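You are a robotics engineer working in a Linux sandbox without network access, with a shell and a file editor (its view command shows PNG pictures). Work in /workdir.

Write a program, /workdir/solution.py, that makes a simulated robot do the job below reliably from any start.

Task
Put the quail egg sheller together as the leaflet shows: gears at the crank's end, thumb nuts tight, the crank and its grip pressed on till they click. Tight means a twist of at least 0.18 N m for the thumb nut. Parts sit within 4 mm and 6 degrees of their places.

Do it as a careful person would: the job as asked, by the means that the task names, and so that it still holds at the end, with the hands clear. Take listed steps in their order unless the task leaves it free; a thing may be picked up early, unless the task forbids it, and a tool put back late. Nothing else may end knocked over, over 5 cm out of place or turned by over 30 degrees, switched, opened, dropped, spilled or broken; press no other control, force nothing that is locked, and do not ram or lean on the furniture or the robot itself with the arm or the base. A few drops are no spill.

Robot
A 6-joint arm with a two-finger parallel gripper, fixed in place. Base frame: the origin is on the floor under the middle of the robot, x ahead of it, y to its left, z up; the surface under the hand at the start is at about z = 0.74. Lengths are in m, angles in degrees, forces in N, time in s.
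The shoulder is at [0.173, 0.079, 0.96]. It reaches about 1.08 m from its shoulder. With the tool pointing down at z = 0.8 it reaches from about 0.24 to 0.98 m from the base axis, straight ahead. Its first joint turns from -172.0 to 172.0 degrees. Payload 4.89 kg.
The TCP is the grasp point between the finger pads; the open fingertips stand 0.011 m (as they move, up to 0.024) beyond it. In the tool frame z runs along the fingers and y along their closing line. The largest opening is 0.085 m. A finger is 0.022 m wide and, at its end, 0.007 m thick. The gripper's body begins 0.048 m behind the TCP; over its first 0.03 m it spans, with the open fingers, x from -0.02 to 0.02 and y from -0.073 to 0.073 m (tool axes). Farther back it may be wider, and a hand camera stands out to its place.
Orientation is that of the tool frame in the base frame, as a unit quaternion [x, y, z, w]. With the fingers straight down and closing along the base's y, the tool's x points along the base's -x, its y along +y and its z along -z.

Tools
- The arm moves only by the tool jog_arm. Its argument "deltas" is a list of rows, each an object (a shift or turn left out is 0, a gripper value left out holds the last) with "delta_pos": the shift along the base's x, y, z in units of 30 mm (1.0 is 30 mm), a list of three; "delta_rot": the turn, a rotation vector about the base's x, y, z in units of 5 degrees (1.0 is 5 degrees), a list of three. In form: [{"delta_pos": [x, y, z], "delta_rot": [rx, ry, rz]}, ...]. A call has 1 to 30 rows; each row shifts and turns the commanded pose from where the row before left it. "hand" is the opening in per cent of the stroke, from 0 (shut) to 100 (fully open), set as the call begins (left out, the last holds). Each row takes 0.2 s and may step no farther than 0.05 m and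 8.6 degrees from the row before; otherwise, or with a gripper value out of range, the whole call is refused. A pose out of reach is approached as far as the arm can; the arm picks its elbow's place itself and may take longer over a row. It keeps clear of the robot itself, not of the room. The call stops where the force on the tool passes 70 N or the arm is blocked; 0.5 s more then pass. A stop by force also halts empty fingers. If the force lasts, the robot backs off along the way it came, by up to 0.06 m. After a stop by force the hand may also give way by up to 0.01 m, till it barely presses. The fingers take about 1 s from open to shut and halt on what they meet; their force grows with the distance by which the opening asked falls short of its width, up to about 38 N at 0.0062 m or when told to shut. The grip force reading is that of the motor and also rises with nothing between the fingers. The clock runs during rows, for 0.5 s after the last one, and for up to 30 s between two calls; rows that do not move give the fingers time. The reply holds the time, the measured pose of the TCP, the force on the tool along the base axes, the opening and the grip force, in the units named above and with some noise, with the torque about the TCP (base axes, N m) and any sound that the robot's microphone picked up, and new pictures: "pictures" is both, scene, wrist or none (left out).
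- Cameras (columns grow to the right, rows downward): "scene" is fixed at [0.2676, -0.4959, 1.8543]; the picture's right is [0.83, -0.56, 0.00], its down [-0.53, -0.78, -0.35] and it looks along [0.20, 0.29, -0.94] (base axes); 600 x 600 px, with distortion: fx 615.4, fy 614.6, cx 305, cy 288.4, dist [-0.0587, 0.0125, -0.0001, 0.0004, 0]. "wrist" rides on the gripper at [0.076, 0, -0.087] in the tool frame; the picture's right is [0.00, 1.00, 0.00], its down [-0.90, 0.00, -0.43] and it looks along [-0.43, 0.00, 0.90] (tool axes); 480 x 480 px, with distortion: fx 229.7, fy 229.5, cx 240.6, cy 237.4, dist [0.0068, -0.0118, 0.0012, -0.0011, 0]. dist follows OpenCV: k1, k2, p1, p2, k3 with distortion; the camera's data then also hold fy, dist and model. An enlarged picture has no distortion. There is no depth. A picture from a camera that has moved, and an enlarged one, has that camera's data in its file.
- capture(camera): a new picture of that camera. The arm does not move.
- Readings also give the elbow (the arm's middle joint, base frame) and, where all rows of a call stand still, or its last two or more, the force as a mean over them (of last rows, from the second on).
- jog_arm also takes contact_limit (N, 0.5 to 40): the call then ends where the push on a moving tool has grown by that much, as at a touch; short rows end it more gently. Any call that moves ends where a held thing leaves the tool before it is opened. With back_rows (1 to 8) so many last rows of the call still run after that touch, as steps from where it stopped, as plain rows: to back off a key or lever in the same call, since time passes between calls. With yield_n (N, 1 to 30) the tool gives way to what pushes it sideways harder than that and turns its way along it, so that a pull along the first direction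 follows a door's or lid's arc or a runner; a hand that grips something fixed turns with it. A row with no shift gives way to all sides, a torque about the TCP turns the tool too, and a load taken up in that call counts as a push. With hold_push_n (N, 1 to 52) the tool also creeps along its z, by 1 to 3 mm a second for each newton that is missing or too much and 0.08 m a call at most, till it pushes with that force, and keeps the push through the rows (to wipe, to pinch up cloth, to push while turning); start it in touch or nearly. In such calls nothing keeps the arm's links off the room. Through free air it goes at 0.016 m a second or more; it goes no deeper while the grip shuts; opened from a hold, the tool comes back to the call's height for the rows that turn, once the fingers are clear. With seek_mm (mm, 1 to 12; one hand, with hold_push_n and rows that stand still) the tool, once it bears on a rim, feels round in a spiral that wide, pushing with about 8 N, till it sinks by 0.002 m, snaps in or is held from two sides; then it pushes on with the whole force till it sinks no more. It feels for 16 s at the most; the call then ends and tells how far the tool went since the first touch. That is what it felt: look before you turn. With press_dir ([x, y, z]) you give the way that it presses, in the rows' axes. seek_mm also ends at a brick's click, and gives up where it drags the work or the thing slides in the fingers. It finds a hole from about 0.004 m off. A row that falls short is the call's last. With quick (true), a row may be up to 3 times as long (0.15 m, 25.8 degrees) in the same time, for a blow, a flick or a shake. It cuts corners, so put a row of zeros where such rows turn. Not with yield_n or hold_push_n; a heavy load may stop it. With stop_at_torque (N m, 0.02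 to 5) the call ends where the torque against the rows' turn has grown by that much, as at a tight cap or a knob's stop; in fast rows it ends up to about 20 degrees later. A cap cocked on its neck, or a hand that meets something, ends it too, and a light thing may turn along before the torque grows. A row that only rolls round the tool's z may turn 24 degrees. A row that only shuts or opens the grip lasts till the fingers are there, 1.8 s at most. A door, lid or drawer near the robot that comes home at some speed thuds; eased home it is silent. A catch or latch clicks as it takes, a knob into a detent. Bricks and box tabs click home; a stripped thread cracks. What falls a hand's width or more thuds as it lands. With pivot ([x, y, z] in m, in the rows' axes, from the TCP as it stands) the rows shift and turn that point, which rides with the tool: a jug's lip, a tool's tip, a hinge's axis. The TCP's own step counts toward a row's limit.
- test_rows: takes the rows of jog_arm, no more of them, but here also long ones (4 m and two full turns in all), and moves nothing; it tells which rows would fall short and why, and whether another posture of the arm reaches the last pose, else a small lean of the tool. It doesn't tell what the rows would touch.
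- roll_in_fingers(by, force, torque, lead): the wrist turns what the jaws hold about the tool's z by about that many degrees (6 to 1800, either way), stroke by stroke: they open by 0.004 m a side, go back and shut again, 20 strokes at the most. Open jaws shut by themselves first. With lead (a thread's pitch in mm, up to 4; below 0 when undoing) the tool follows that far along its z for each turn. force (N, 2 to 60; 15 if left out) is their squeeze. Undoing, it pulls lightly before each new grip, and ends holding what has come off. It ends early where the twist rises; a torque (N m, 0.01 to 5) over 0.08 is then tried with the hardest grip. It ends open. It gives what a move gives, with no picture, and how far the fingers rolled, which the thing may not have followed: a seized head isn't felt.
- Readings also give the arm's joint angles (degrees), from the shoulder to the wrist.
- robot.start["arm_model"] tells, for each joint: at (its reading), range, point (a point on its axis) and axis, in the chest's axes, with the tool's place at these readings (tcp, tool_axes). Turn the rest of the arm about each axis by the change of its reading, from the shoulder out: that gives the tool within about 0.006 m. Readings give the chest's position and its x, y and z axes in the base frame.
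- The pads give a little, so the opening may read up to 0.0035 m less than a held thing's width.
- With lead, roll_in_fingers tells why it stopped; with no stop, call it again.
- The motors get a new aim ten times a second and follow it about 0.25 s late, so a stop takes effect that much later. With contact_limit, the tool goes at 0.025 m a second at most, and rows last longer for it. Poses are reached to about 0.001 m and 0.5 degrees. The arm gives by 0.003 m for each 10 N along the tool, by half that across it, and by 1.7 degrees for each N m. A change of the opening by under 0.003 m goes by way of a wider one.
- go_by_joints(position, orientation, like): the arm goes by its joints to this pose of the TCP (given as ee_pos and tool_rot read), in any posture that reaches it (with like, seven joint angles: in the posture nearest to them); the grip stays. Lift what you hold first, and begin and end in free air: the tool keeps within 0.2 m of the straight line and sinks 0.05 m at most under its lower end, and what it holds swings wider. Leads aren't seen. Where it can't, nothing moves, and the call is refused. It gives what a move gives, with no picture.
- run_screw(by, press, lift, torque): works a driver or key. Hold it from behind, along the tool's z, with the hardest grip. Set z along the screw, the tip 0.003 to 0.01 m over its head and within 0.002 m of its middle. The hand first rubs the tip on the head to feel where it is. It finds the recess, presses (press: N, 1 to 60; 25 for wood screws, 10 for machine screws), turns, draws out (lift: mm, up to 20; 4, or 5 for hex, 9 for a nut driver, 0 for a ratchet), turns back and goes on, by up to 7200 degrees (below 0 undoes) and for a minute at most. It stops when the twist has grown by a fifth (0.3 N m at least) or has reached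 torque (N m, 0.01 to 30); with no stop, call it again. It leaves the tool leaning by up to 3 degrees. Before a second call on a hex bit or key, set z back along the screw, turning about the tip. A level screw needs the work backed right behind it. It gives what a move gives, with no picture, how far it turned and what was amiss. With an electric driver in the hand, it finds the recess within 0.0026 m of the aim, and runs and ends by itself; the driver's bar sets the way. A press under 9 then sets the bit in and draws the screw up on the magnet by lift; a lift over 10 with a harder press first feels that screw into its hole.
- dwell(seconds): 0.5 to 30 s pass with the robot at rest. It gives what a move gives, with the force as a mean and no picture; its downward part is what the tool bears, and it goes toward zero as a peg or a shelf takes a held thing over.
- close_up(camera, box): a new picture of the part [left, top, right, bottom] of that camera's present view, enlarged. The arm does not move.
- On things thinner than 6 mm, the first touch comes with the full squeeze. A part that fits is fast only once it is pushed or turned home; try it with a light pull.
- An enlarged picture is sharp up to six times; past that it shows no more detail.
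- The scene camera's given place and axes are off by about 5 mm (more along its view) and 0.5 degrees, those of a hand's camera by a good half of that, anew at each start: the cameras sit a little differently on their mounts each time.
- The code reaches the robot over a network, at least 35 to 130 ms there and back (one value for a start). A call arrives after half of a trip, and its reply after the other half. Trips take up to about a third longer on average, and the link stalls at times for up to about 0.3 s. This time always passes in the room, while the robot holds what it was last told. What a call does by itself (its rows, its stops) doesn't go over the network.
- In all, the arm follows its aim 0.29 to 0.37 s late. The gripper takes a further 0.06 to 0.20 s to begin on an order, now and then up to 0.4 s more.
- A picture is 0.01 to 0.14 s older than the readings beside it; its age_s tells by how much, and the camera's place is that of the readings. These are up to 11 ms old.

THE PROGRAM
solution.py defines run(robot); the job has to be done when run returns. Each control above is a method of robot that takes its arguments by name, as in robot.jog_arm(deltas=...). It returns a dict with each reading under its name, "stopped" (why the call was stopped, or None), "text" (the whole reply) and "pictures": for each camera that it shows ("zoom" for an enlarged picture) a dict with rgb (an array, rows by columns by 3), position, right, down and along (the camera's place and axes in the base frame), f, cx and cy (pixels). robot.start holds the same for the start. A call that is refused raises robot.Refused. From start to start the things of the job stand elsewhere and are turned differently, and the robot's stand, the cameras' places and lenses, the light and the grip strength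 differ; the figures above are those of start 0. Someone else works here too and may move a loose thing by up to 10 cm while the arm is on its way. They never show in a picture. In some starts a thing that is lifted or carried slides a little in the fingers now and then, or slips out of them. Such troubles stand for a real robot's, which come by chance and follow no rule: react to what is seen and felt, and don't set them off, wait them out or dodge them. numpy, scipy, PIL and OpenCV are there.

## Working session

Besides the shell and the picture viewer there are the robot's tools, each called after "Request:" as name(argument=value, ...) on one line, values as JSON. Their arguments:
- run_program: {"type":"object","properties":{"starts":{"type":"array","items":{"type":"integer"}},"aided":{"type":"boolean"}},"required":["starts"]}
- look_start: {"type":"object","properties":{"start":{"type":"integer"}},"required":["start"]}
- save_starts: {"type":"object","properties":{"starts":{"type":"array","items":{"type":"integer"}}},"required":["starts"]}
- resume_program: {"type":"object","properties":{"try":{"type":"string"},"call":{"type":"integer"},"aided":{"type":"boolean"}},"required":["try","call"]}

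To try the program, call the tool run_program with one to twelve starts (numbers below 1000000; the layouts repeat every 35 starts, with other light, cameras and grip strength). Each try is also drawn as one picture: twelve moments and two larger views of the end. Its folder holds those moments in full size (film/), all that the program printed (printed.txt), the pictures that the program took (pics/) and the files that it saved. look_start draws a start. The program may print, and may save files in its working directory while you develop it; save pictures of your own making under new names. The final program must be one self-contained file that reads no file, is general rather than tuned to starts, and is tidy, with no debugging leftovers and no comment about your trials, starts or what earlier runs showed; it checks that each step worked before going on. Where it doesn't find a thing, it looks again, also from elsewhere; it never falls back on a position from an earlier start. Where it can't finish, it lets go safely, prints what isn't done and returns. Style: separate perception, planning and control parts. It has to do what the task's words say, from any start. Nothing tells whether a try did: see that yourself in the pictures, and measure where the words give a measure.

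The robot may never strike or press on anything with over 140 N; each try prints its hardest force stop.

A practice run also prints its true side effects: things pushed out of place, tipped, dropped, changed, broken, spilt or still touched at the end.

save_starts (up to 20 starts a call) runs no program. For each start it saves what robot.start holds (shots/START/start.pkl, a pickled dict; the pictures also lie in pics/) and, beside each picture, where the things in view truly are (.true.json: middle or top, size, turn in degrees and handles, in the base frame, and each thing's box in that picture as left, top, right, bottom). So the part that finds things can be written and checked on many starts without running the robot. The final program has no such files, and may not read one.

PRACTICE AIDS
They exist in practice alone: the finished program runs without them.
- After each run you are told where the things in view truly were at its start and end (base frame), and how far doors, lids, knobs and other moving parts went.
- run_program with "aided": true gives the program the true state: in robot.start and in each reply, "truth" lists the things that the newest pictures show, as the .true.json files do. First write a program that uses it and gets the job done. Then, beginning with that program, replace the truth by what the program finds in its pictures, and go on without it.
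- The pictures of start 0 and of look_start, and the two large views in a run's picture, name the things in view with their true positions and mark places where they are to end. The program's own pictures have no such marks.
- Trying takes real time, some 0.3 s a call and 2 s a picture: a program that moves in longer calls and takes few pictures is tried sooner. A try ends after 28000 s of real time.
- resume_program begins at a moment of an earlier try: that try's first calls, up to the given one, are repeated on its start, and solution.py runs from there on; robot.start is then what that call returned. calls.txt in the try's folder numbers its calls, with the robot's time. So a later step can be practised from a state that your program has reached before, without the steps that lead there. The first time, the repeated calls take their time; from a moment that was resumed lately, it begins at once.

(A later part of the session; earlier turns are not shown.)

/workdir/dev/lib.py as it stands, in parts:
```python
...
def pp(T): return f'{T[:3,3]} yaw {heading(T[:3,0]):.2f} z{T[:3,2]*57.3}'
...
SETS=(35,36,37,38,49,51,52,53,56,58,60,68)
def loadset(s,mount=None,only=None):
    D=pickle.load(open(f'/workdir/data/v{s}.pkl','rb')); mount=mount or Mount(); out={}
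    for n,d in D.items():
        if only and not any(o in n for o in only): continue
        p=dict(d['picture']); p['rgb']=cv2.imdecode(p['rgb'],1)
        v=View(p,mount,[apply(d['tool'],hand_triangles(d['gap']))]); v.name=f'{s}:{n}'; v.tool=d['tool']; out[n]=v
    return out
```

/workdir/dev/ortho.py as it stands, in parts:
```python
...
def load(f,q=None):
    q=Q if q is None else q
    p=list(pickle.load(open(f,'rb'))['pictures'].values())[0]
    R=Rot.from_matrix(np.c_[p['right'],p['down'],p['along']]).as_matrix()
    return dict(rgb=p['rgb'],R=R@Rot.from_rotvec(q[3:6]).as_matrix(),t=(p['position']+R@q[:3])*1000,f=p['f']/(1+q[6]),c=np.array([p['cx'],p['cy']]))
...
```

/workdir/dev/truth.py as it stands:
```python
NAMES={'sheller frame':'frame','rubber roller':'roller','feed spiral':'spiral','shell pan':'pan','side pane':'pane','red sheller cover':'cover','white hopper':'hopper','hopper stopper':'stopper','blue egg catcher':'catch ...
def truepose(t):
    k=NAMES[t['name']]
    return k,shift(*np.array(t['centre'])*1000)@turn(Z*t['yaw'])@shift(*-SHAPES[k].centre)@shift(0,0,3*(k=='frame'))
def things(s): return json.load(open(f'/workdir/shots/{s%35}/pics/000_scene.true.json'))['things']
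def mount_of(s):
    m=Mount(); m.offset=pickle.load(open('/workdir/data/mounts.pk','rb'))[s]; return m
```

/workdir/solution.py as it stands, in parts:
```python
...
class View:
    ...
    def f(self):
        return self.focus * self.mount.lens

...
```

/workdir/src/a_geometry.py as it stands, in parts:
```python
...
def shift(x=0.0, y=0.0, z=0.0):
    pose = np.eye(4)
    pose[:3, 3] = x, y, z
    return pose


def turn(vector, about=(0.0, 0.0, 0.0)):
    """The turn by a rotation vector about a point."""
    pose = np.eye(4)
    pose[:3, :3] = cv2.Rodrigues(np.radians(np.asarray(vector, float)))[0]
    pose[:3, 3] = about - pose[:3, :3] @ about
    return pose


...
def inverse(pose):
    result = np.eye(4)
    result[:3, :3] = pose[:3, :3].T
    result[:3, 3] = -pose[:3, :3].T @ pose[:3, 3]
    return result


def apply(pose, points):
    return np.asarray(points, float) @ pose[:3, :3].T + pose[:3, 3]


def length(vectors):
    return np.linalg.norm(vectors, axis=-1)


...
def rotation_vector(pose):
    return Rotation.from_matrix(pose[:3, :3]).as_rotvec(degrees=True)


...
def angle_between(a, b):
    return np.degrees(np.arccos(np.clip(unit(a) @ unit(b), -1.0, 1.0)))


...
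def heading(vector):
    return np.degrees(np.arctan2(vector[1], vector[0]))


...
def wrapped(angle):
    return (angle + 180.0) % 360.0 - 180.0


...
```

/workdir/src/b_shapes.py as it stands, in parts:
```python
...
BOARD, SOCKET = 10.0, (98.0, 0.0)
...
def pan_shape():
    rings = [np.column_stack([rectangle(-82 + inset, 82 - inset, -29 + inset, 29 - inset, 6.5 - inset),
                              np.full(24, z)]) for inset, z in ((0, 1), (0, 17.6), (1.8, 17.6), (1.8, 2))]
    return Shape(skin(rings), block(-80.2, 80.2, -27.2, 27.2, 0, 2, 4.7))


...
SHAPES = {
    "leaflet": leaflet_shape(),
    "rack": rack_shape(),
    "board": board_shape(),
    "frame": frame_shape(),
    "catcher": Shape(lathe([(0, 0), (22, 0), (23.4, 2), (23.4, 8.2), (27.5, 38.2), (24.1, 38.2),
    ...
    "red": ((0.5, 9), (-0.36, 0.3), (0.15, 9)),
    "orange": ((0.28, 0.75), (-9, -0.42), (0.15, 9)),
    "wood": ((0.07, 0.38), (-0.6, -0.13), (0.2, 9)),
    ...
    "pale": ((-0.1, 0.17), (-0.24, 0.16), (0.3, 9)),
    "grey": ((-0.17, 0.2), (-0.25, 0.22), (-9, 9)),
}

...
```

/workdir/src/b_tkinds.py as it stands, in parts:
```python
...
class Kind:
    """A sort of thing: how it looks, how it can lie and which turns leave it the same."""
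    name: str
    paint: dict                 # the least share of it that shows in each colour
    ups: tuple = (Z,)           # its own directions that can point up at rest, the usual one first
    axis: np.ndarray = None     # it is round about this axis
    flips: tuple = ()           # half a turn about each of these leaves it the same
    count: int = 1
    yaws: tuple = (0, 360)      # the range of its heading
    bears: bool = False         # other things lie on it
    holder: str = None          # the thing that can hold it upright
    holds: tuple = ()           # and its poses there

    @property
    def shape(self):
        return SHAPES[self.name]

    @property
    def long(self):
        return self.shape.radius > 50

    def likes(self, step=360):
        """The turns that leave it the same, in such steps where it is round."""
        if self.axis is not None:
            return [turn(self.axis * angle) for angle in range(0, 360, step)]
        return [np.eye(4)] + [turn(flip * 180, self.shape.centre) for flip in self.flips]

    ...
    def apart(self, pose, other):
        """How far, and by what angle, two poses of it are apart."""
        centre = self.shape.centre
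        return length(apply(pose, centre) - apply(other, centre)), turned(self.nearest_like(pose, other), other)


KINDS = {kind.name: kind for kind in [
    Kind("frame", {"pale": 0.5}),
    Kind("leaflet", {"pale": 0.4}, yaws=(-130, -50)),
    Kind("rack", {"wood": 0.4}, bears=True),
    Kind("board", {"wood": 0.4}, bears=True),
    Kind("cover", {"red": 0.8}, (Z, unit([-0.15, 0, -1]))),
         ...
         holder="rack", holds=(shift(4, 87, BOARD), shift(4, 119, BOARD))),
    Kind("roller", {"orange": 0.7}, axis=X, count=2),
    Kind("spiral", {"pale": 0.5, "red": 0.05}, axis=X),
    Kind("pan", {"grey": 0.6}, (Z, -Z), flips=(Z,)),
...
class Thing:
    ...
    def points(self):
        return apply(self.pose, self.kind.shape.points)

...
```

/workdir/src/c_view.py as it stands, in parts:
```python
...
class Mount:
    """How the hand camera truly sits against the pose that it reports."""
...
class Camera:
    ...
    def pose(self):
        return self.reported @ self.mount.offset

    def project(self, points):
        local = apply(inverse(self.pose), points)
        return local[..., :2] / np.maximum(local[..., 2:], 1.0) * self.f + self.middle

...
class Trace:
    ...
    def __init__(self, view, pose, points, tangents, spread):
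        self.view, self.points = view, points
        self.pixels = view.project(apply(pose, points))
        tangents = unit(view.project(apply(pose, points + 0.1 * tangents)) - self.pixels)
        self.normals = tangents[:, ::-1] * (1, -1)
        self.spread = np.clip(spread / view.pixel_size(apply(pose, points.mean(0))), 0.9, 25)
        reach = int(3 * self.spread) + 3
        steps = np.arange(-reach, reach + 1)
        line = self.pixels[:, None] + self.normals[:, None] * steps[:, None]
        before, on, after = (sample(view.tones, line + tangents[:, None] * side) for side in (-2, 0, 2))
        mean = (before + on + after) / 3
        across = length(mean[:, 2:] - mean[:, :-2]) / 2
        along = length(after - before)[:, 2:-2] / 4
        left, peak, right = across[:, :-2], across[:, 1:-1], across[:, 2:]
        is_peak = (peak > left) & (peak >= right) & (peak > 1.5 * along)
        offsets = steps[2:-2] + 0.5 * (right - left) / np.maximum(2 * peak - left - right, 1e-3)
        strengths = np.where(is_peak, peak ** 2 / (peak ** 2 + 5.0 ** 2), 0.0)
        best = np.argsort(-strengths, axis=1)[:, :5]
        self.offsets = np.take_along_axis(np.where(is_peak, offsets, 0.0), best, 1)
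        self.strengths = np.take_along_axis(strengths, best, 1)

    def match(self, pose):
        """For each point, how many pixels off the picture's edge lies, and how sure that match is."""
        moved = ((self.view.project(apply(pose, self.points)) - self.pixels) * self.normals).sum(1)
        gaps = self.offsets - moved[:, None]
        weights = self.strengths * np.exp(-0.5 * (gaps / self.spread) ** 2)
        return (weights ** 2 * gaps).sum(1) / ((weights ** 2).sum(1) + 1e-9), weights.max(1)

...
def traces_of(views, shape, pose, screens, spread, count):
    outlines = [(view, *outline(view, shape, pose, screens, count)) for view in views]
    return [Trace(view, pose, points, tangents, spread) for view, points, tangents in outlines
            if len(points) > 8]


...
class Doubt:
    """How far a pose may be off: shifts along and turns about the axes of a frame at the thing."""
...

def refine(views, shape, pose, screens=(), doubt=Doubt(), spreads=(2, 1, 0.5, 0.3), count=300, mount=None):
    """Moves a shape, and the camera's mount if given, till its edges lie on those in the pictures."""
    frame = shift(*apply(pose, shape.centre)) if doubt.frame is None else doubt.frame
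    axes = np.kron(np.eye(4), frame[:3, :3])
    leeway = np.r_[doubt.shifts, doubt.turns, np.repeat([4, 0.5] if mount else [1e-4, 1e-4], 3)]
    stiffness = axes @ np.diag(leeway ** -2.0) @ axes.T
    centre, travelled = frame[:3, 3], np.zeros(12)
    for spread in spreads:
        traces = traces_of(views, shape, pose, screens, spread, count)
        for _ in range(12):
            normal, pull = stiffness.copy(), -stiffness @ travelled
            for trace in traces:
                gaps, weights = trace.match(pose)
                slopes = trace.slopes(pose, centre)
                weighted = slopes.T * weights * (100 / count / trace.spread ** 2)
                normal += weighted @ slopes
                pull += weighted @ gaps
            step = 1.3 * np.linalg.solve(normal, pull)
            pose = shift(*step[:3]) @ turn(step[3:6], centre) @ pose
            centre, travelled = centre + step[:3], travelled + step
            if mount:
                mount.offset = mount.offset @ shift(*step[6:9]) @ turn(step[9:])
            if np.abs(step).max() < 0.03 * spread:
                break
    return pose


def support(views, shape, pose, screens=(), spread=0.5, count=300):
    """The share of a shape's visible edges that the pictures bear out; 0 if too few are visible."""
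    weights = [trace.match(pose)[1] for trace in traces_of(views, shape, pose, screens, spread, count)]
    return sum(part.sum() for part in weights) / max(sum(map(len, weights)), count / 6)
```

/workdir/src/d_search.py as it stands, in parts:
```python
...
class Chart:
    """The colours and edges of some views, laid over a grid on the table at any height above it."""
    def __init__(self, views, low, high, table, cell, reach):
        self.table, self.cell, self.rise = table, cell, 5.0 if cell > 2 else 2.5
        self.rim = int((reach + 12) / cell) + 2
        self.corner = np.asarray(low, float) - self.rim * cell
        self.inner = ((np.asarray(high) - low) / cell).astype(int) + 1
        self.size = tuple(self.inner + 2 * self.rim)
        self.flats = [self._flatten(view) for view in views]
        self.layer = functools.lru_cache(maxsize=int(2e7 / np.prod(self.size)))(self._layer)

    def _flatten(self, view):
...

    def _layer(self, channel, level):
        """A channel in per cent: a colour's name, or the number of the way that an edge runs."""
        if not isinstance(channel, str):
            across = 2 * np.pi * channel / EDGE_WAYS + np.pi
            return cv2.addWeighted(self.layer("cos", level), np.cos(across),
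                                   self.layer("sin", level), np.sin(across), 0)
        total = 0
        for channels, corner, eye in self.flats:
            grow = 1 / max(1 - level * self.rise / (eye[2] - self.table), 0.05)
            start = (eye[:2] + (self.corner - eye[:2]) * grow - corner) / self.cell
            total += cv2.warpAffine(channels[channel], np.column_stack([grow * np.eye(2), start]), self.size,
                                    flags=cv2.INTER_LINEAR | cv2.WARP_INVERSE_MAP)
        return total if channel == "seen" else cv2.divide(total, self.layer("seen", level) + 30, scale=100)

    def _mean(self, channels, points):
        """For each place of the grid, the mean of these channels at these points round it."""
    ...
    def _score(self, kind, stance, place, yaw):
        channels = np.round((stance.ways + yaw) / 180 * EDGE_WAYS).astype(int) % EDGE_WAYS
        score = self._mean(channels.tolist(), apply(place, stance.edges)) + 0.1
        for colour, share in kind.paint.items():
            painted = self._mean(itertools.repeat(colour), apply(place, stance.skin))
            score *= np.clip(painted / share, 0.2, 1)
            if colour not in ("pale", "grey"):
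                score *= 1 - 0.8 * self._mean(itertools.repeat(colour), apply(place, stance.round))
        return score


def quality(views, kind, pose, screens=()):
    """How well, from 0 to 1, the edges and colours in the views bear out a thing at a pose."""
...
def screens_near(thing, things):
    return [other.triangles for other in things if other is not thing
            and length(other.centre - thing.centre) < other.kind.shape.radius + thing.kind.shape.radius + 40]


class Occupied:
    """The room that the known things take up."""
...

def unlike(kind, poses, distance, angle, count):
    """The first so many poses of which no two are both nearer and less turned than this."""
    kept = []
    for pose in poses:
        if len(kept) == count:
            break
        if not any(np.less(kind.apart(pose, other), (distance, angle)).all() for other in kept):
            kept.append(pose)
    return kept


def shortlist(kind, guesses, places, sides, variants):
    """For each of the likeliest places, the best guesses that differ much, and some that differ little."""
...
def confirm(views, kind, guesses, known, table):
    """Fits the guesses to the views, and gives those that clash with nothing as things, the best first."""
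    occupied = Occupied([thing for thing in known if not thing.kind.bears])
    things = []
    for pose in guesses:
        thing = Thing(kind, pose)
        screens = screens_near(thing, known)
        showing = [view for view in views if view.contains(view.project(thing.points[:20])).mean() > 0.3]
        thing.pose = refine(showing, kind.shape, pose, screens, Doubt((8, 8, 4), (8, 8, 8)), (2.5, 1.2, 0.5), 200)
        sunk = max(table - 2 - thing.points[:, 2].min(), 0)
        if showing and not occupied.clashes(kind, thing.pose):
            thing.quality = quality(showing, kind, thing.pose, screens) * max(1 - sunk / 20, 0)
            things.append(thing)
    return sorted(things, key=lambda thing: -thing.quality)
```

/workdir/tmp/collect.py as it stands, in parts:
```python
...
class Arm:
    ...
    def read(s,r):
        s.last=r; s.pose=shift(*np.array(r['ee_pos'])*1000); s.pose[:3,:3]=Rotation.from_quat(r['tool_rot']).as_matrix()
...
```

```bash
cd /workdir && python - <<'E'
s=open('src/b_shapes.py').read()
s=s.replace('''    "orange": (''','''    "pink": ((0.24, 9), (-0.2, 0.3), (0.15, 9)),
    "orange": (''').replace('''    "grey": ((-0.17, 0.2), (-0.25, 0.22), (-9, 9)),
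''','''    "grey": ((-0.17, 0.2), (-0.25, 0.24), (-9, 9)),
    "ground": ((-0.14, 0.36), (-0.56, 0.2), (-9, 9)),
''')
open('src/b_shapes.py','w').write(s)
s=open('src/b_tkinds.py').read()
s=s.replace('{"pale": 0.5, "red": 0.05}, axis=X','{"pale": 0.5, "pink": 0.07}, axis=X, heights=(-2.5, 5, 15)').replace('{"orange": 0.7}, axis=X,','{"orange": 0.7}, axis=X, heights=(0, BOARD, 20),')
s=s.replace('''    count: int = 1
''','''    count: int = 1
    heights: tuple = (0, BOARD)     # of its lowest point over the table, as a rule
''').replace('Kind("frame", {"pale": 0.5})','Kind("frame", {"pale": 0.5}, heights=(0,))').replace("yaws=(-130","heights=(0,), yaws=(-130").replace("bears=True","heights=(0,), bears=True")
s=s.replace('''    def likes(self''','''    @property
    def level(self):
        """Whether it always stands flat on the table."""
        return len(self.heights) == 1

    def likes(self''')
open('src/b_tkinds.py','w').write(s)
s=open('src/c_view.py').read()
s=s.replace("        self.view, self.points = view, points\n","        self.view, self.points, self.tangents = view, points, tangents\n")
a=s.index('def support(')
s=s[:a]+'''def support(views, shape, pose, screens=(), spread=0.5, count=300):
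    """The share of a shape's visible edges, lengthwise and crosswise, that the pictures bear out."""
    traces = traces_of(views, shape, pose, screens, spread, count)
    if not traces:
        return 0.0
    weights = np.concatenate([trace.match(pose)[1] for trace in traces])
    tangents = np.concatenate([trace.tangents for trace in traces])
    lengthwise = np.abs(tangents[:, np.ptp(shape.corners, axis=0).argmax()]) > 0.7
    overall = weights.sum() / max(len(weights), count / 8)
    return np.sqrt(np.prod([(weights[way].sum() + 5 * overall) / (way.sum() + 5) for way in (lengthwise, ~lengthwise)]))
'''
s=s.replace('''def refine(''','''LEVEL = Doubt((20, 20, 0.1), (0.02, 0.02, 20))


def refine(''')
open('src/c_view.py','w').write(s)
s=open('src/d_search.py').read()
s=s.replace("        self.layer = functools.lru_cache(maxsize=int(2e7 / np.prod(self.size)))(self._layer)\n","        self.layers = {}\n")
s=s.replace('''    def _layer(self, channel, level):
        """A channel in per cent: a colour's name, or the number of the way that an edge runs."""
''','''    def layer(self, channel, level):
        """A channel in per cent: a colour's name, or the number of the way that an edge runs."""
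        if (channel, level) not in self.layers:
            if len(self.layers) * np.prod(self.size) > 2.5e7:
                self.layers.clear()
            self.layers[channel, level] = self._draw(channel, level)
        return self.layers[channel, level]

    def _draw(self, channel, level):
''')
s=s.replace('''            if colour not in ("pale", "grey"):
                score *= 1 - 0.8 * self._mean(itertools.repeat(colour), apply(place, stance.round))
        return score
''','''            if colour in ("wood", "dark"):
                score *= 1 - 0.8 * self._mean(itertools.repeat(colour), apply(place, stance.round))
        return score * (0.1 + self._mean(itertools.repeat("ground"), apply(place, stance.round)) ** 2)
''')
s=s.replace('''    occupied = Occupied([thing for thing in known if not thing.kind.bears])
''','''    occupied = Occupied([thing for thing in known if kind.level or not thing.kind.bears])
    doubt = LEVEL if kind.level else Doubt((8, 8, 4), (8, 8, 8))
''').replace("Doubt((8, 8, 4), (8, 8, 8)), (2.5, 1.2, 0.5), 200)","doubt, (3, 1.5, 0.5), 200)")
s+='''

def spot(chart, views, kind, known, wanted, thorough=False):
    """The likeliest things of a kind on a chart of the whole table, each at a place of its own."""
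    guesses = [thing.pose @ hold for thing in known if thing.kind.name == kind.holder for hold in kind.holds]
    if thorough or not guesses:
        ups = len(kind.ups) if thorough or kind.shape.radius < 20 else 1
        taken = [thing for thing in known if kind.level or not thing.kind.bears]
        charted = chart.guesses(kind, ups, (0,) if kind.long else (0, 18), kind.heights, taken)
        guesses += shortlist(kind, charted, wanted + 2, 2 if kind.long else 3, 0)
    things = []
    for thing in confirm(views, kind, guesses, known, chart.table):
        if kind.bears or all(length(thing.centre - other.centre) > 18 for other in things):
            things.append(thing)
    if kind.bears:
        held = next(other for other in KINDS.values() if other.holder == kind.name)
        things.sort(key=lambda holder: -holder.quality - 0.5 * max(
            [thing.quality for thing in spot(chart, views, held, [holder], 1)], default=0))
    return things
'''
open('src/d_search.py','w').write(s)
E
cat > tmp/sv.py <<'E'
import os; os.environ['OPENBLAS_NUM_THREADS']='1'
exec(open('dev/lib.py').read()); exec(open('dev/truth.py').read()); cv2.setNumThreads(1)
for s in map(int,sys.argv[1:]):
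    V=list(loadset(s,mount_of(s),only=['sv']).values()); th=things(s); t0=time.time()
    ch=Chart(V,(280,-820),(920,420),740,3,200); known=[]; line=f'{s} '
    for kind in KINDS.values():
        if kind.name=='leaflet': continue
        C=spot(ch,V,kind,known,kind.count); got=C[:kind.count]; rest=C[kind.count:]
        known+=got; line+=f'|{kind.name[:4]} '
        for g in got:
            d=[length(np.array(x['centre'])*1000-g.centre) for x in th if NAMES[x['name']]==kind.name]
            line+=f'{g.quality*100:.0f}'+((f'[!{min(d):.0f}] ' if min(d)>5 else ' ') if d else f'/{heading(g.pose[:3,0]):.0f} ')
        line+=f'({rest[0].quality*100 if rest else 0:.0f})'
    print(line,f'{time.time()-t0:.0f}s',flush=True)
import resource; print(resource.getrusage(0).ru_maxrss//1000,'MB')
E
(python tmp/sv.py 35 36 37 38 49 51 > tmp/a.txt 2>&1 &); python tmp/sv.py 52 53 56 58 60 68; sleep 3; cat tmp/a.txt
```

```text
52 |fram 47 (19)|rack 46/-90 (37)|boar 52/-90 (42)|cove 62 (16)|pane 68 53 (0)|roll 53 52 (17)|spir 61 (29)|pan 66 (37)|catc 41 (18)|stop 63 (18)|hopp 66 (23)|shaf 53 (0)|cran 56 (28)|nut 75 60 (35)|grip 50 (25) 26s
53 |fram 52 (14)|rack 57/-95 (34)|boar 65/-90 (46)|cove 79 (11)|pane 33[!6] 31 (0)|roll 65 63 (14)|spir 64 (32)|pan 47 (22)|catc 65 (13)|stop 73 (13)|hopp 74 (18)|shaf 69 (0)|cran 55 (26)|nut 83 79 (26)|grip 76 (36) 27s
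56 |fram 45 (19)|rack 46/-91 (37)|boar 54/-90 (51)|cove 62 (49)|pane 68 56 (0)|roll 61 52 (16)|spir 66 (37)|pan 60[!6] (31)|catc 25[!11] (13)|stop 71 (15)|hopp 69 (23)|shaf 49 (0)|cran 34 (20)|nut 73 56 (31)|grip 65 (12) 31s
58 |fram 47 (31)|rack 56/-96 (33)|boar 58/-90 (42)|cove 73 (20)|pane 70[!11] 66[!5] (0)|roll 61 61 (34)|spir 63 (29)|pan 69[!6] (30)|catc 73 (16)|stop 66 (15)|hopp 67 (28)|shaf 49 (0)|cran 66 (37)|nut 76 66 (60)|grip 60 (30) 28s
60 |fram 46 (35)|rack 49/-93 (27)|boar 54/-90 (46)|cove 64 (22)|pane 60 52 (0)|roll 63 57 (13)|spir 53 (31)|pan 66 (32)|catc 64 (17)|stop 63 (15)|hopp 59 (24)|shaf 63 (0)|cran 68 (30)|nut 80 57 (32)|grip 60 (30) 33s
68 |fram 49 (37)|rack 47/-92 (35)|boar 61/-90 (56)|cove 72 (14)|pane 78 67 (0)|roll 71 53 (8)|spir 67 (20)|pan 67 (19)|catc 68 (19)|stop 69 (14)|hopp 78 (18)|shaf 62 (0)|cran 65 (28)|nut 71 65 (22)|grip 65 (29) 34s
350 MB
35 |fram 50 (33)|rack 52/-90 (40)|boar 64/-90 (57)|cove 77 (20)|pane 76 66 (0)|roll 52 47 (10)|spir 65 (25)|pan 58 (11)|catc 55 (18)|stop 72 (22)|hopp 84 (26)|shaf 66 (0)|cran 54 (28)|nut 80 63 (29)|grip 70 (32) 27s
36 |fram 50 (31)|rack 45/-90 (32)|boar 61/-90 (43)|cove 68 (10)|pane 73 58 (0)|roll 60 48 (30)|spir 65 (32)|pan 67 (32)|catc 74 (19)|stop 73 (19)|hopp 79 (27)|shaf 63 (0)|cran 66 (26)|nut 79 70 (33)|grip 62 (29) 29s
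37 |fram 52 (33)|rack 55/-93 (35)|boar 61/-90 (47)|cove 77 (21)|pane 69 69 (0)|roll 68 60 (12)|spir 56 (24)|pan 46[!13] (31)|catc 76 (17)|stop 79 (13)|hopp 85 (20)|shaf 59 (0)|cran 62 (30)|nut 85 58 (34)|grip 72 (35) 33s
38 |fram 51 (41)|rack 50/-91 (36)|boar 63/-90 (48)|cove 75 (10)|pane 70 60 (0)|roll 71 61 (44)|spir 70 (37)|pan 65[!7] (29)|catc 67 (18)|stop 76 (14)|hopp 76 (30)|shaf 63 (0)|cran 59 (38)|nut 78 76 (47)|grip 65 (15) 27s
49 |fram 51 (18)|rack 54/-91 (29)|boar 62/-90 (61)|cove 67 (10)|pane 74 52 (0)|roll 67 64 (14)|spir 56 (17)|pan 76 (44)|catc 73 (19)|stop 78 (21)|hopp 82 (20)|shaf 68 (0)|cran 70 (32)|nut 82 82 (35)|grip 65 (15) 35s
51 |fram 51 (16)|rack 51/-84 (34)|boar 64/-90 (56)|cove 64 (25)|pane 68 55 (0)|roll 64 62 (14)|spir 65 (26)|pan 67 (46)|catc 61[!8] (19)|stop 72 (10)|hopp 82 (29)|shaf 66 (0)|cran 73 (31)|nut 80 76 (7)|grip 78 (11) 32s
349 MB
```

```bash
cd /workdir && cat >> src/d_search.py <<'E'


def examine(views, thing, known, table, reach=20):
    """The thing as close views show it, however it lies within so far of where it is thought to be."""
    kind, centre = thing.kind, thing.centre[:2]
    chart = Chart(views, centre - reach, centre + reach, table, 2.5 if kind.long else 1.5, kind.shape.radius)
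    foot = thing.points[:, 2].min() - table
    heights = (0, 5, 10) if not kind.long else kind.heights
    if foot > max(heights) + 6:
        heights = (*heights, foot - 5, foot)
    tilts = (0,) if kind.level else (0, 5) if kind.long else (0, 12, 24) if kind.axis is not None else (0, 14)
    guesses = shortlist(kind, chart.guesses(kind, len(kind.ups), tilts, heights), 1, 4, 3) + [thing.pose]
    guesses += [other.pose @ hold for other in known if other.kind.name == kind.holder for hold in kind.holds
                if kind.apart(other.pose @ hold, thing.pose)[0] < 16]
    found = confirm(views, kind, guesses, known, table)
    if found:
        best = found[0]
        ends = [turn(Z * 180, best.centre)] if kind.long else [turn(way * 180, best.centre) for way in best.pose.T[:1, :3]]
        found += confirm(views, kind, [end @ best.pose for end in ends], known, table)
    for rival in found:
        screens = screens_near(rival, known)
        if rival.quality > 0.8 * found[0].quality:
            rival.pose = refine(views, kind.shape, rival.pose, screens, LEVEL if kind.level else Doubt(), (1, 0.5, 0.3))
            rival.quality = quality(views, kind, rival.pose, screens)
    return sorted(found, key=lambda rival: -rival.quality)
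E
cat > tmp/ex.py <<'E'
import os; os.environ['OPENBLAS_NUM_THREADS']='1'
exec(open('dev/lib.py').read()); exec(open('dev/truth.py').read()); cv2.setNumThreads(1)
rng=np.random.default_rng(1)
for s in map(int,sys.argv[1:]):
    A=loadset(s,mount_of(s)); th=things(s); t0=time.time(); line=f'{s} '
    W=[Thing(KINDS[truepose(t)[0]],truepose(t)[1]) for t in th]
    H=[Thing(KINDS['rack'],W[5].pose@shift(-4,-87,-10)),Thing(KINDS['board'],W[11].pose@shift(-98,0,-10))]
    for t,w in list(zip(th,W))[1:]:
        k=w.kind.name; c=w.centre
        n0=min({n[:-1] for n in A if n[:-1].lstrip('0123456789')==k},key=lambda n:sum(length(A[n+i].project(c)-240) for i in '01'))
        V=[A[n0+'0'],A[n0+'1']]; t1=time.time()
        F=examine(V,Thing(w.kind,shift(*rng.uniform(-8,8,2))@w.pose),[o for o in W if o is not w]+H,740)
        if not F: line+=f'|{k} NONE'; continue
        g=F[0]; riv=[f.quality for f in F if np.greater(w.kind.apart(f.pose,g.pose),(3,6)).any()]
        d=length(g.centre-c); tilt=angle_between(g.pose[:3,2],Z) if k not in('roller','spiral') else abs(90-angle_between(g.pose[:3,0],Z))
        if k=='pane': tilt=min(tilt,180-tilt)
        dy=abs(wrapped(heading(g.pose[:3,0])-t['yaw'])) if k in('roller','spiral','cover','crank') else 0
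        line+=f'|{k[:4]} {g.quality*100:.0f}({riv[0]*100 if riv else 0:.0f})'+(f'[!{d:.1f}]' if d>2 else '')+(f'[tilt {tilt:.0f}/{t["tilt"]}]' if abs(tilt-t['tilt'])>2 else '')+(f'[yaw {dy:.0f}]' if dy>2 else '')+(f'{time.time()-t1:.0f}s' if time.time()-t1>3 else '')
    print(line,f'{time.time()-t0:.0f}s',flush=True)
E
(python tmp/ex.py 35 36 37 38 49 51 > tmp/a.txt 2>&1 &); python tmp/ex.py 52 53 56 58 60 68; sleep 3; cat tmp/a.txt
```

```text
52 |roll 57(51)[!3.8][tilt 3/0]|roll 56(52)[!4.3][tilt 3/0]|spir 54(53)[!3.3][tilt 2/0]|pan 66(66)[!4.6][tilt 4/0]|pane 68(14)[!4.1]|pane 56(11)[!9.3][tilt 4/0]|cove 70(67)[!11.1][tilt 176/0][yaw 180]|hopp 68(35)|stop 69(34)[tilt 16/19]|catc 66(40)|shaf 63(13)|nut 67(64)[tilt 5/0]|nut 69(53)[tilt 5/0]|cran 60(57)|grip 66(55) 21s
53 |roll 67(48)|roll 59(52)|spir 54(51)[!4.5][tilt 3/0]|pan 79(79)[tilt 179/0]|pane 37(10)|pane 34(4)[!2.6]|cove 80(71)|hopp 89(34)|stop 83(37)|catc 89(46)|shaf 77(17)|nut 89(60)|nut 86(51)[!2.1]|cran 71(64)3s|grip 90(78) 20s
56 |roll 57(44)|roll 53(46)|spir 66(44)|pan 64(60)[tilt 180/0]|pane 80(19)|pane 78(27)|cove 67(56)|hopp 80(37)|stop 73(25)|catc 75(38)|shaf 70(11)|nut 78(54)|nut 69(42)[tilt 3/0]|cran 56(52)3s|grip 78(70) 26s
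58 |roll 57(56)|roll 58(53)|spir 57(53)|pan 66(62)[tilt 178/0]|pane 67(19)[!8.2][tilt 2/0]|pane 64(13)|cove 68(63)[!10.5][tilt 176/0][yaw 180]|hopp 79(42)|stop 69(23)|catc 83(42)|shaf 68(29)|nut 66(51)[tilt 5/0]|nut 70(45)[tilt 5/0]|cran 71(47)|grip 74(63)[!2.3] 20s
60 |roll 57(55)|roll 54(54)[!4.1][tilt 3/0]|spir 52(51)|pan 64(62)[tilt 178/0]|pane 58(29)[!2.4]|pane 66(27)|cove 63(56)|hopp 68(31)|stop 80(27)|catc 70(43)|shaf 68(22)[!2.3]|nut 72(72)|nut 66(41)[tilt 5/0]|cran 64(58)[!2.6][tilt 3/0]|grip 65(56)[!2.4][tilt 2/0] 17s
68 |roll 60(53)|roll 58(52)|spir 63(59)|pan 63(61)[tilt 178/0]|pane 73(17)[!3.2]|pane 69(8)[!4.4]|cove 76(64)|hopp 83(31)|stop 77(25)|catc 72(44)|shaf 74(20)|nut 87(53)|nut 85(59)|cran 78(71)|grip 86(74) 19s
35 |roll 62(50)|roll 59(42)|spir 67(59)|pan 79(70)|pane 75(12)|pane 64(5)|cove 78(70)|hopp 92(34)|stop 81(35)|catc 88(45)|shaf 72(14)|nut 85(52)|nut 84(51)|cran 69(62)|grip 90(77) 16s
36 |roll 65(46)|roll 56(55)|spir 63(62)|pan 71(63)[tilt 179/0]|pane 73(19)[!5.3]|pane 57(19)|cove 71(69)|hopp 72(33)|stop 75(29)|catc 76(41)|shaf 68(15)|nut 72(46)|nut 76(59)[tilt 177/180]|cran 71(65)|grip 80(70) 17s
37 |roll 65(50)|roll 65(50)|spir 54(25)|pan 69(64)[tilt 179/0]|pane 73(18)|pane 72(13)|cove 79(71)|hopp 87(33)|stop 85(27)|catc 90(44)|shaf 76(24)|nut 83(58)|nut 78(42)|cran 79(71)3s|grip 87(68) 19s
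38 |roll 68(58)|roll 67(50)|spir 67(60)|pan 74(68)[tilt 180/0]|pane 77(16)|pane 69(20)|cove 78(68)|hopp 85(34)|stop 85(26)|catc 90(46)|shaf 76(14)|nut 85(51)|nut 85(50)|cran 76(66)|grip 88(77) 19s
49 |roll 66(51)|roll 64(47)|spir 56(26)|pan 72(57)[tilt 179/0]|pane 81(23)|pane 76(30)|cove 81(76)|hopp 89(34)|stop 87(29)|catc 91(45)|shaf 78(8)|nut 85(52)|nut 89(53)|cran 80(67)|grip 90(76) 19s
51 |roll 58(46)[!2.2]|roll 57(44)[!2.8]|spir 70(49)|pan 73(64)[tilt 175/0]|pane 80(17)|pane 72(28)|cove 80(75)|hopp 86(35)|stop 82(27)|catc 83(46)|shaf 78(13)|nut 81(48)|nut 87(52)|cran 79(56)|grip 78(69) 17s
```

```bash
cd /workdir && cat > tmp/t.py <<'E'
import os; os.environ['OPENBLAS_NUM_THREADS']='1'
exec(open('dev/lib.py').read()); exec(open('dev/truth.py').read())
for s in (35,52,58,60,36):
    m=mount_of(s); A=loadset(s,m); D=pickle.load(open(f'data/v{s}.pkl','rb'))
    print(s,'age',np.array([d['picture']['age_s'] for d in D.values()])[:8],m.offset[:3,3],rotation_vector(m.offset))
    for k in ('stopper','catcher','hopper','grip'):
        t=[t for t in things(s) if NAMES[t['name']]==k][0]
        if t['tilt']==0:
            P=truepose(t)[1]; P[2,3]=round(P[2,3],-1); W=[v for n,v in A.items() if k in n]
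            Q=[refine([v],SHAPES[k],P,doubt=Doubt((20,20,.01),(.01,.01,.01))) for v in W]
            print('   ',k,[(q-P)[:2,3] for q in Q],[round(support([v],SHAPES[k],q),2).item() for q,v in zip(Q,W)])
E
python tmp/t.py
```

```text
35 age [0.05 0.05 0.04 0.05 0.05 0.03 0.05 0.06] [ 0.03 -1.19 -7.25] [0.14 0.1  0.09]
    stopper [array([ 0.92, -0.02]), array([0.84, 0.85])] [0.83, 0.81]
    catcher [array([-0.01,  0.17]), array([-0.13,  1.16])] [0.91, 0.86]
    hopper [array([1.01, 0.33]), array([0.9 , 0.49])] [0.93, 0.91]
    grip [array([0.99, 0.31]), array([1.07, 0.87])] [0.91, 0.86]
52 age [0.03 0.01 0.05 0.03 0.02 0.02 0.03 0.03] [-2.83  2.37  1.2 ] [-0.07 -0.1  -0.04]
    catcher [array([ 0.67, -0.17]), array([-0.42,  0.56])] [0.9, 0.9]
    hopper [array([0.82, 0.02]), array([-0.52,  0.36])] [0.94, 0.92]
58 age [0.02 0.03 0.05 0.04 0.05 0.04 0.02 0.02] [ 1.65 -2.77 -5.2 ] [ 0.03  0.32 -0.14]
    stopper [array([ 0.61, -0.14]), array([-0.17,  0.58])] [0.8, 0.85]
    grip [array([ 0.69, -0.09]), array([0.08, 0.86])] [0.89, 0.88]
60 age [0.09 0.09 0.11 0.11 0.1  0.1  0.12 0.12] [0.76 0.13 4.85] [ 0.12  0.57 -0.29]
    stopper [array([ 1.9 , -0.56]), array([1.52, 0.  ])] [0.74, 0.86]
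    hopper [array([ 1.46, -0.19]), array([0.4, 0.4])] [0.92, 0.87]
    grip [array([ 1.54, -0.47]), array([0.53, 0.52])] [0.9, 0.86]
36 age [0.05 0.05 0.03 0.03 0.03 0.03 0.03 0.05] [-0.63 -1.61  7.33] [ 0.01  0.17 -0.15]
    stopper [array([0.7, 0.1]), array([0.01, 0.33])] [0.86, 0.81]
    catcher [array([ 0.47, -0.09]), array([-0.3,  0.2])] [0.93, 0.87]
    hopper [array([ 0.6 , -0.24]), array([-0.28,  0.46])] [0.93, 0.92]
    grip [array([ 0.59, -0.16]), array([0.1, 0.4])] [0.87, 0.86]
```

```bash
cd /workdir && cat > tmp/cal.py <<'E'
exec(open('dev/lib.py').read()); exec(open('dev/truth.py').read())
M={}
for s in SETS:
    m=Mount(); V=list(loadset(s,m,only=['frame','sv']).values()); k,T0=truepose(things(s)[0]); t=time.time()
    T=refine(V,SHAPES['frame'],T0,spreads=(4,3,2,1,.5,.3),mount=m,count=500)
    M[s]=m.offset; A=loadset(s,m); E=[]
    for k in ('stopper','catcher','hopper','grip'):
        t=[t for t in things(s) if NAMES[t['name']]==k][0]
        if t['tilt']==0:
            P=truepose(t)[1]; P[2,3]=round(P[2,3],-1); W=[v for n,v in A.items() if k in n]
            Q=[refine([v],SHAPES[k],P,doubt=Doubt((20,20,.01),(.01,.01,.01))) for v in W]; E.append((Q[1]-Q[0])[:2,3])
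    print(s,pp(inverse(T0)@T),m.offset[:3,3],rotation_vector(m.offset),np.mean(E,0))
pickle.dump(M,open('data/mounts.pk','wb'))
E
python tmp/cal.py
```

```text
35 [-0.53  0.09  0.4 ] yaw 0.25 z[ 0.01  0.   57.3 ] [ 0.35 -1.05 -7.28] [0.16 0.05 0.1 ] [0.03 0.67]
36 [ 0.41  0.34 -0.11] yaw -0.03 z[-0.11 -0.04 57.3 ] [-0.88 -1.65  7.33] [-0.    0.15  0.07] [0.05 0.3 ]
37 [ 0.02 -0.2  -0.27] yaw 0.40 z[-0.11  0.03 57.3 ] [ 0.69 -0.37  3.47] [-0.01  0.07  0.15] [0.12 0.19]
38 [ 1.34 -0.27  0.06] yaw 0.42 z[-0.12 -0.05 57.3 ] [-0.72 -2.86 -2.04] [-0.2   0.05  0.09] [0.05 0.48]
49 [ 0.26 -0.44  0.01] yaw 0.34 z[-0.03  0.08 57.3 ] [-0.11 -0.28 -2.55] [-0.16  0.08  0.17] [-0.04  0.36]
51 [-0.69 -0.02  0.28] yaw 0.06 z[-0.05 -0.09 57.3 ] [-0.94  1.66  3.71] [-0.1   0.58  0.12] [0.27 0.44]
52 [ 0.52 -0.38 -0.05] yaw 0.33 z[-0.03 -0.03 57.3 ] [-2.39  2.11  1.27] [-0.11 -0.26  0.22] [-0.19  0.21]
53 [1.22 1.32 0.37] yaw 0.44 z[-0.07 -0.07 57.3 ] [-1.07  1.61 -4.08] [0.19 0.02 0.12] [0.21 0.48]
56 [-0.47  0.05 -0.23] yaw 0.34 z[-0.05  0.08 57.3 ] [ 1.38  0.98 -3.48] [ 0.03 -0.23 -0.29] [ 0.08 -0.01]
58 [-0.23 -0.04  0.32] yaw 0.45 z[-0.09 -0.05 57.3 ] [ 2.03 -3.23 -5.23] [-0.04  0.19  0.05] [0.08 0.6 ]
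60 [ 0.59 -0.08 -0.39] yaw 0.01 z[-0.    0.12 57.3 ] [ 0.89 -0.    4.87] [0.1  0.45 0.02] [0.14 0.48]
68 [1.33 0.16 0.02] yaw -0.11 z[-0.1  -0.17 57.3 ] [-1.46 -0.39  0.25] [ 0.37 -0.14  0.15] [0.16 0.45]
```

```bash
cd /workdir && python - <<'E'
s=open('src/b_shapes.py').read()
s=s.replace("((0, 1), (0, 17.6), (1.8, 17.6), (1.8, 2))","((0, 1), (0, 15), (1.1, 17.6), (1.8, 2))")
open('src/b_shapes.py','w').write(s)
s=open('src/d_search.py').read()
s=s.replace('''def unlike(''','''def ground(points, things, table):
    """The height of the table or board under each point."""
    heights = np.full(len(points), table)
    for thing in things:
        if thing.kind.bears:
            flat, corners = apply(inverse(thing.pose), points)[:, :2], thing.kind.shape.corners[:, :2]
            heights[np.all((flat > corners.min(0) + 4) & (flat < corners.max(0) - 4), axis=1)] = table + BOARD
    return heights


def credit(views, thing, known, table):
    """A thing's quality, less where it would sink into the ground or lie in an unusual way."""
    kind, points = thing.kind, thing.points
    sunk = max((ground(points, known, table) - points[:, 2]).max() - 2, 0)
    unusual = len(kind.ups) > 1 and angle_between(thing.pose[2, :3], kind.ups[0]) > 60
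    likelihood = (0.8 if kind.long else 0.95) if unusual else 1.0
    return quality(views, kind, thing.pose, screens_near(thing, known)) * max(1 - sunk / 20, 0) * likelihood


def unlike(''')
s=s.replace('''        sunk = max(table - 2 - thing.points[:, 2].min(), 0)
''','').replace("quality(showing, kind, thing.pose, screens) * max(1 - sunk / 20, 0)","credit(showing, thing, known, table)")
a=s.index("    if found:\n        best = found[0]")
s=s[:a]+'''    if not found:
        return Thing(kind, thing.pose)
    end_for_end = turn((Z if kind.long else found[0].pose[:3, 0]) * 180, found[0].centre) @ found[0].pose
    rivals = [rival for rival in found + confirm(views, kind, [end_for_end], known, table)
              if rival.quality >= 0.8 * found[0].quality]
    for rival in rivals:
        rival.pose = refine(views, kind.shape, rival.pose, screens_near(rival, known),
                            LEVEL if kind.level else Doubt(), (1, 0.5, 0.3))
        rival.quality = credit(views, rival, known, table)
    return max(rivals, key=lambda rival: rival.quality)
'''
open('src/d_search.py','w').write(s)
s=open('tmp/ex.py').read()
s=s.replace("        if not F: line+=f'|{k} NONE'; continue\n","        F=[F]\n").replace("({riv[0]*100 if riv else 0:.0f})","")
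open('tmp/ex.py','w').write(s)
E
(python tmp/ex.py 35 36 37 38 49 51 > tmp/a.txt 2>&1 &); python tmp/ex.py 52 53 56 58 60 68; sleep 3; cat tmp/a.txt
```

```text
52 |roll 62|roll 59|spir 68|pan 66|pane 74|pane 67|cove 78|hopp 91|stop 84|catc 91|shaf 75|nut 87|nut 82|cran 81|grip 75 17s
53 |roll 67|roll 57|spir 54|pan 64[tilt 4/0]|pane 37|pane 33|cove 80|hopp 88|stop 83|catc 88|shaf 77|nut 88|nut 86[!2.2]|cran 724s|grip 89 25s
56 |roll 59|roll 59|spir 68|pan 63[!2.7][tilt 4/0]|pane 80|pane 77|cove 74|hopp 87|stop 79|catc 80|shaf 69|nut 86|nut 79|cran 57|grip 85 25s
58 |roll 66|roll 64|spir 69|pan 69|pane 74|pane 71|cove 76|hopp 87|stop 83|catc 89|shaf 77|nut 83|nut 82|cran 82|grip 87 22s
60 |roll 63|roll 61|spir 69|pan 71|pane 79|pane 73|cove 80|hopp 89|stop 83|catc 89|shaf 74|nut 91|nut 83|cran 81|grip 89 19s
68 |roll 63|roll 58|spir 69|pan 67[!2.1]|pane 77|pane 70|cove 79|hopp 88|stop 85|catc 89|shaf 76|nut 84|nut 84|cran 76|grip 86 20s
35 |roll 60|roll 57|spir 68|pan 72|pane 76|pane 64|cove 78|hopp 93|stop 81|catc 89|shaf 73|nut 85|nut 85|cran 71|grip 90 18s
36 |roll 67|roll 61|spir 71|pan 65[tilt 3/0]|pane 77|pane 72|cove 81|hopp 91|stop 84|catc 91|shaf 77|nut 84|nut 83|cran 83|grip 86 22s
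37 |roll 64|roll 64|spir 56|pan 69|pane 73|pane 70|cove 78|hopp 89|stop 84|catc 91|shaf 75|nut 82|nut 77|cran 80|grip 87 21s
38 |roll 69|roll 67|spir 69|pan 61[!3.6][tilt 4/0]|pane 77|pane 70|cove 80|hopp 87|stop 85|catc 91|shaf 78|nut 84|nut 85|cran 76|grip 89 22s
49 |roll 66|roll 64|spir 55|pan 62[!2.9][tilt 4/0]|pane 80|pane 76|cove 81|hopp 89|stop 86|catc 91|shaf 77|nut 86|nut 88|cran 81|grip 89 20s
51 |roll 66|roll 64|spir 72|pan 69[tilt 5/0]|pane 83|pane 74|cove 81|hopp 89|stop 87|catc 91|shaf 80|nut 86|nut 89|cran 84|grip 86 20s
```

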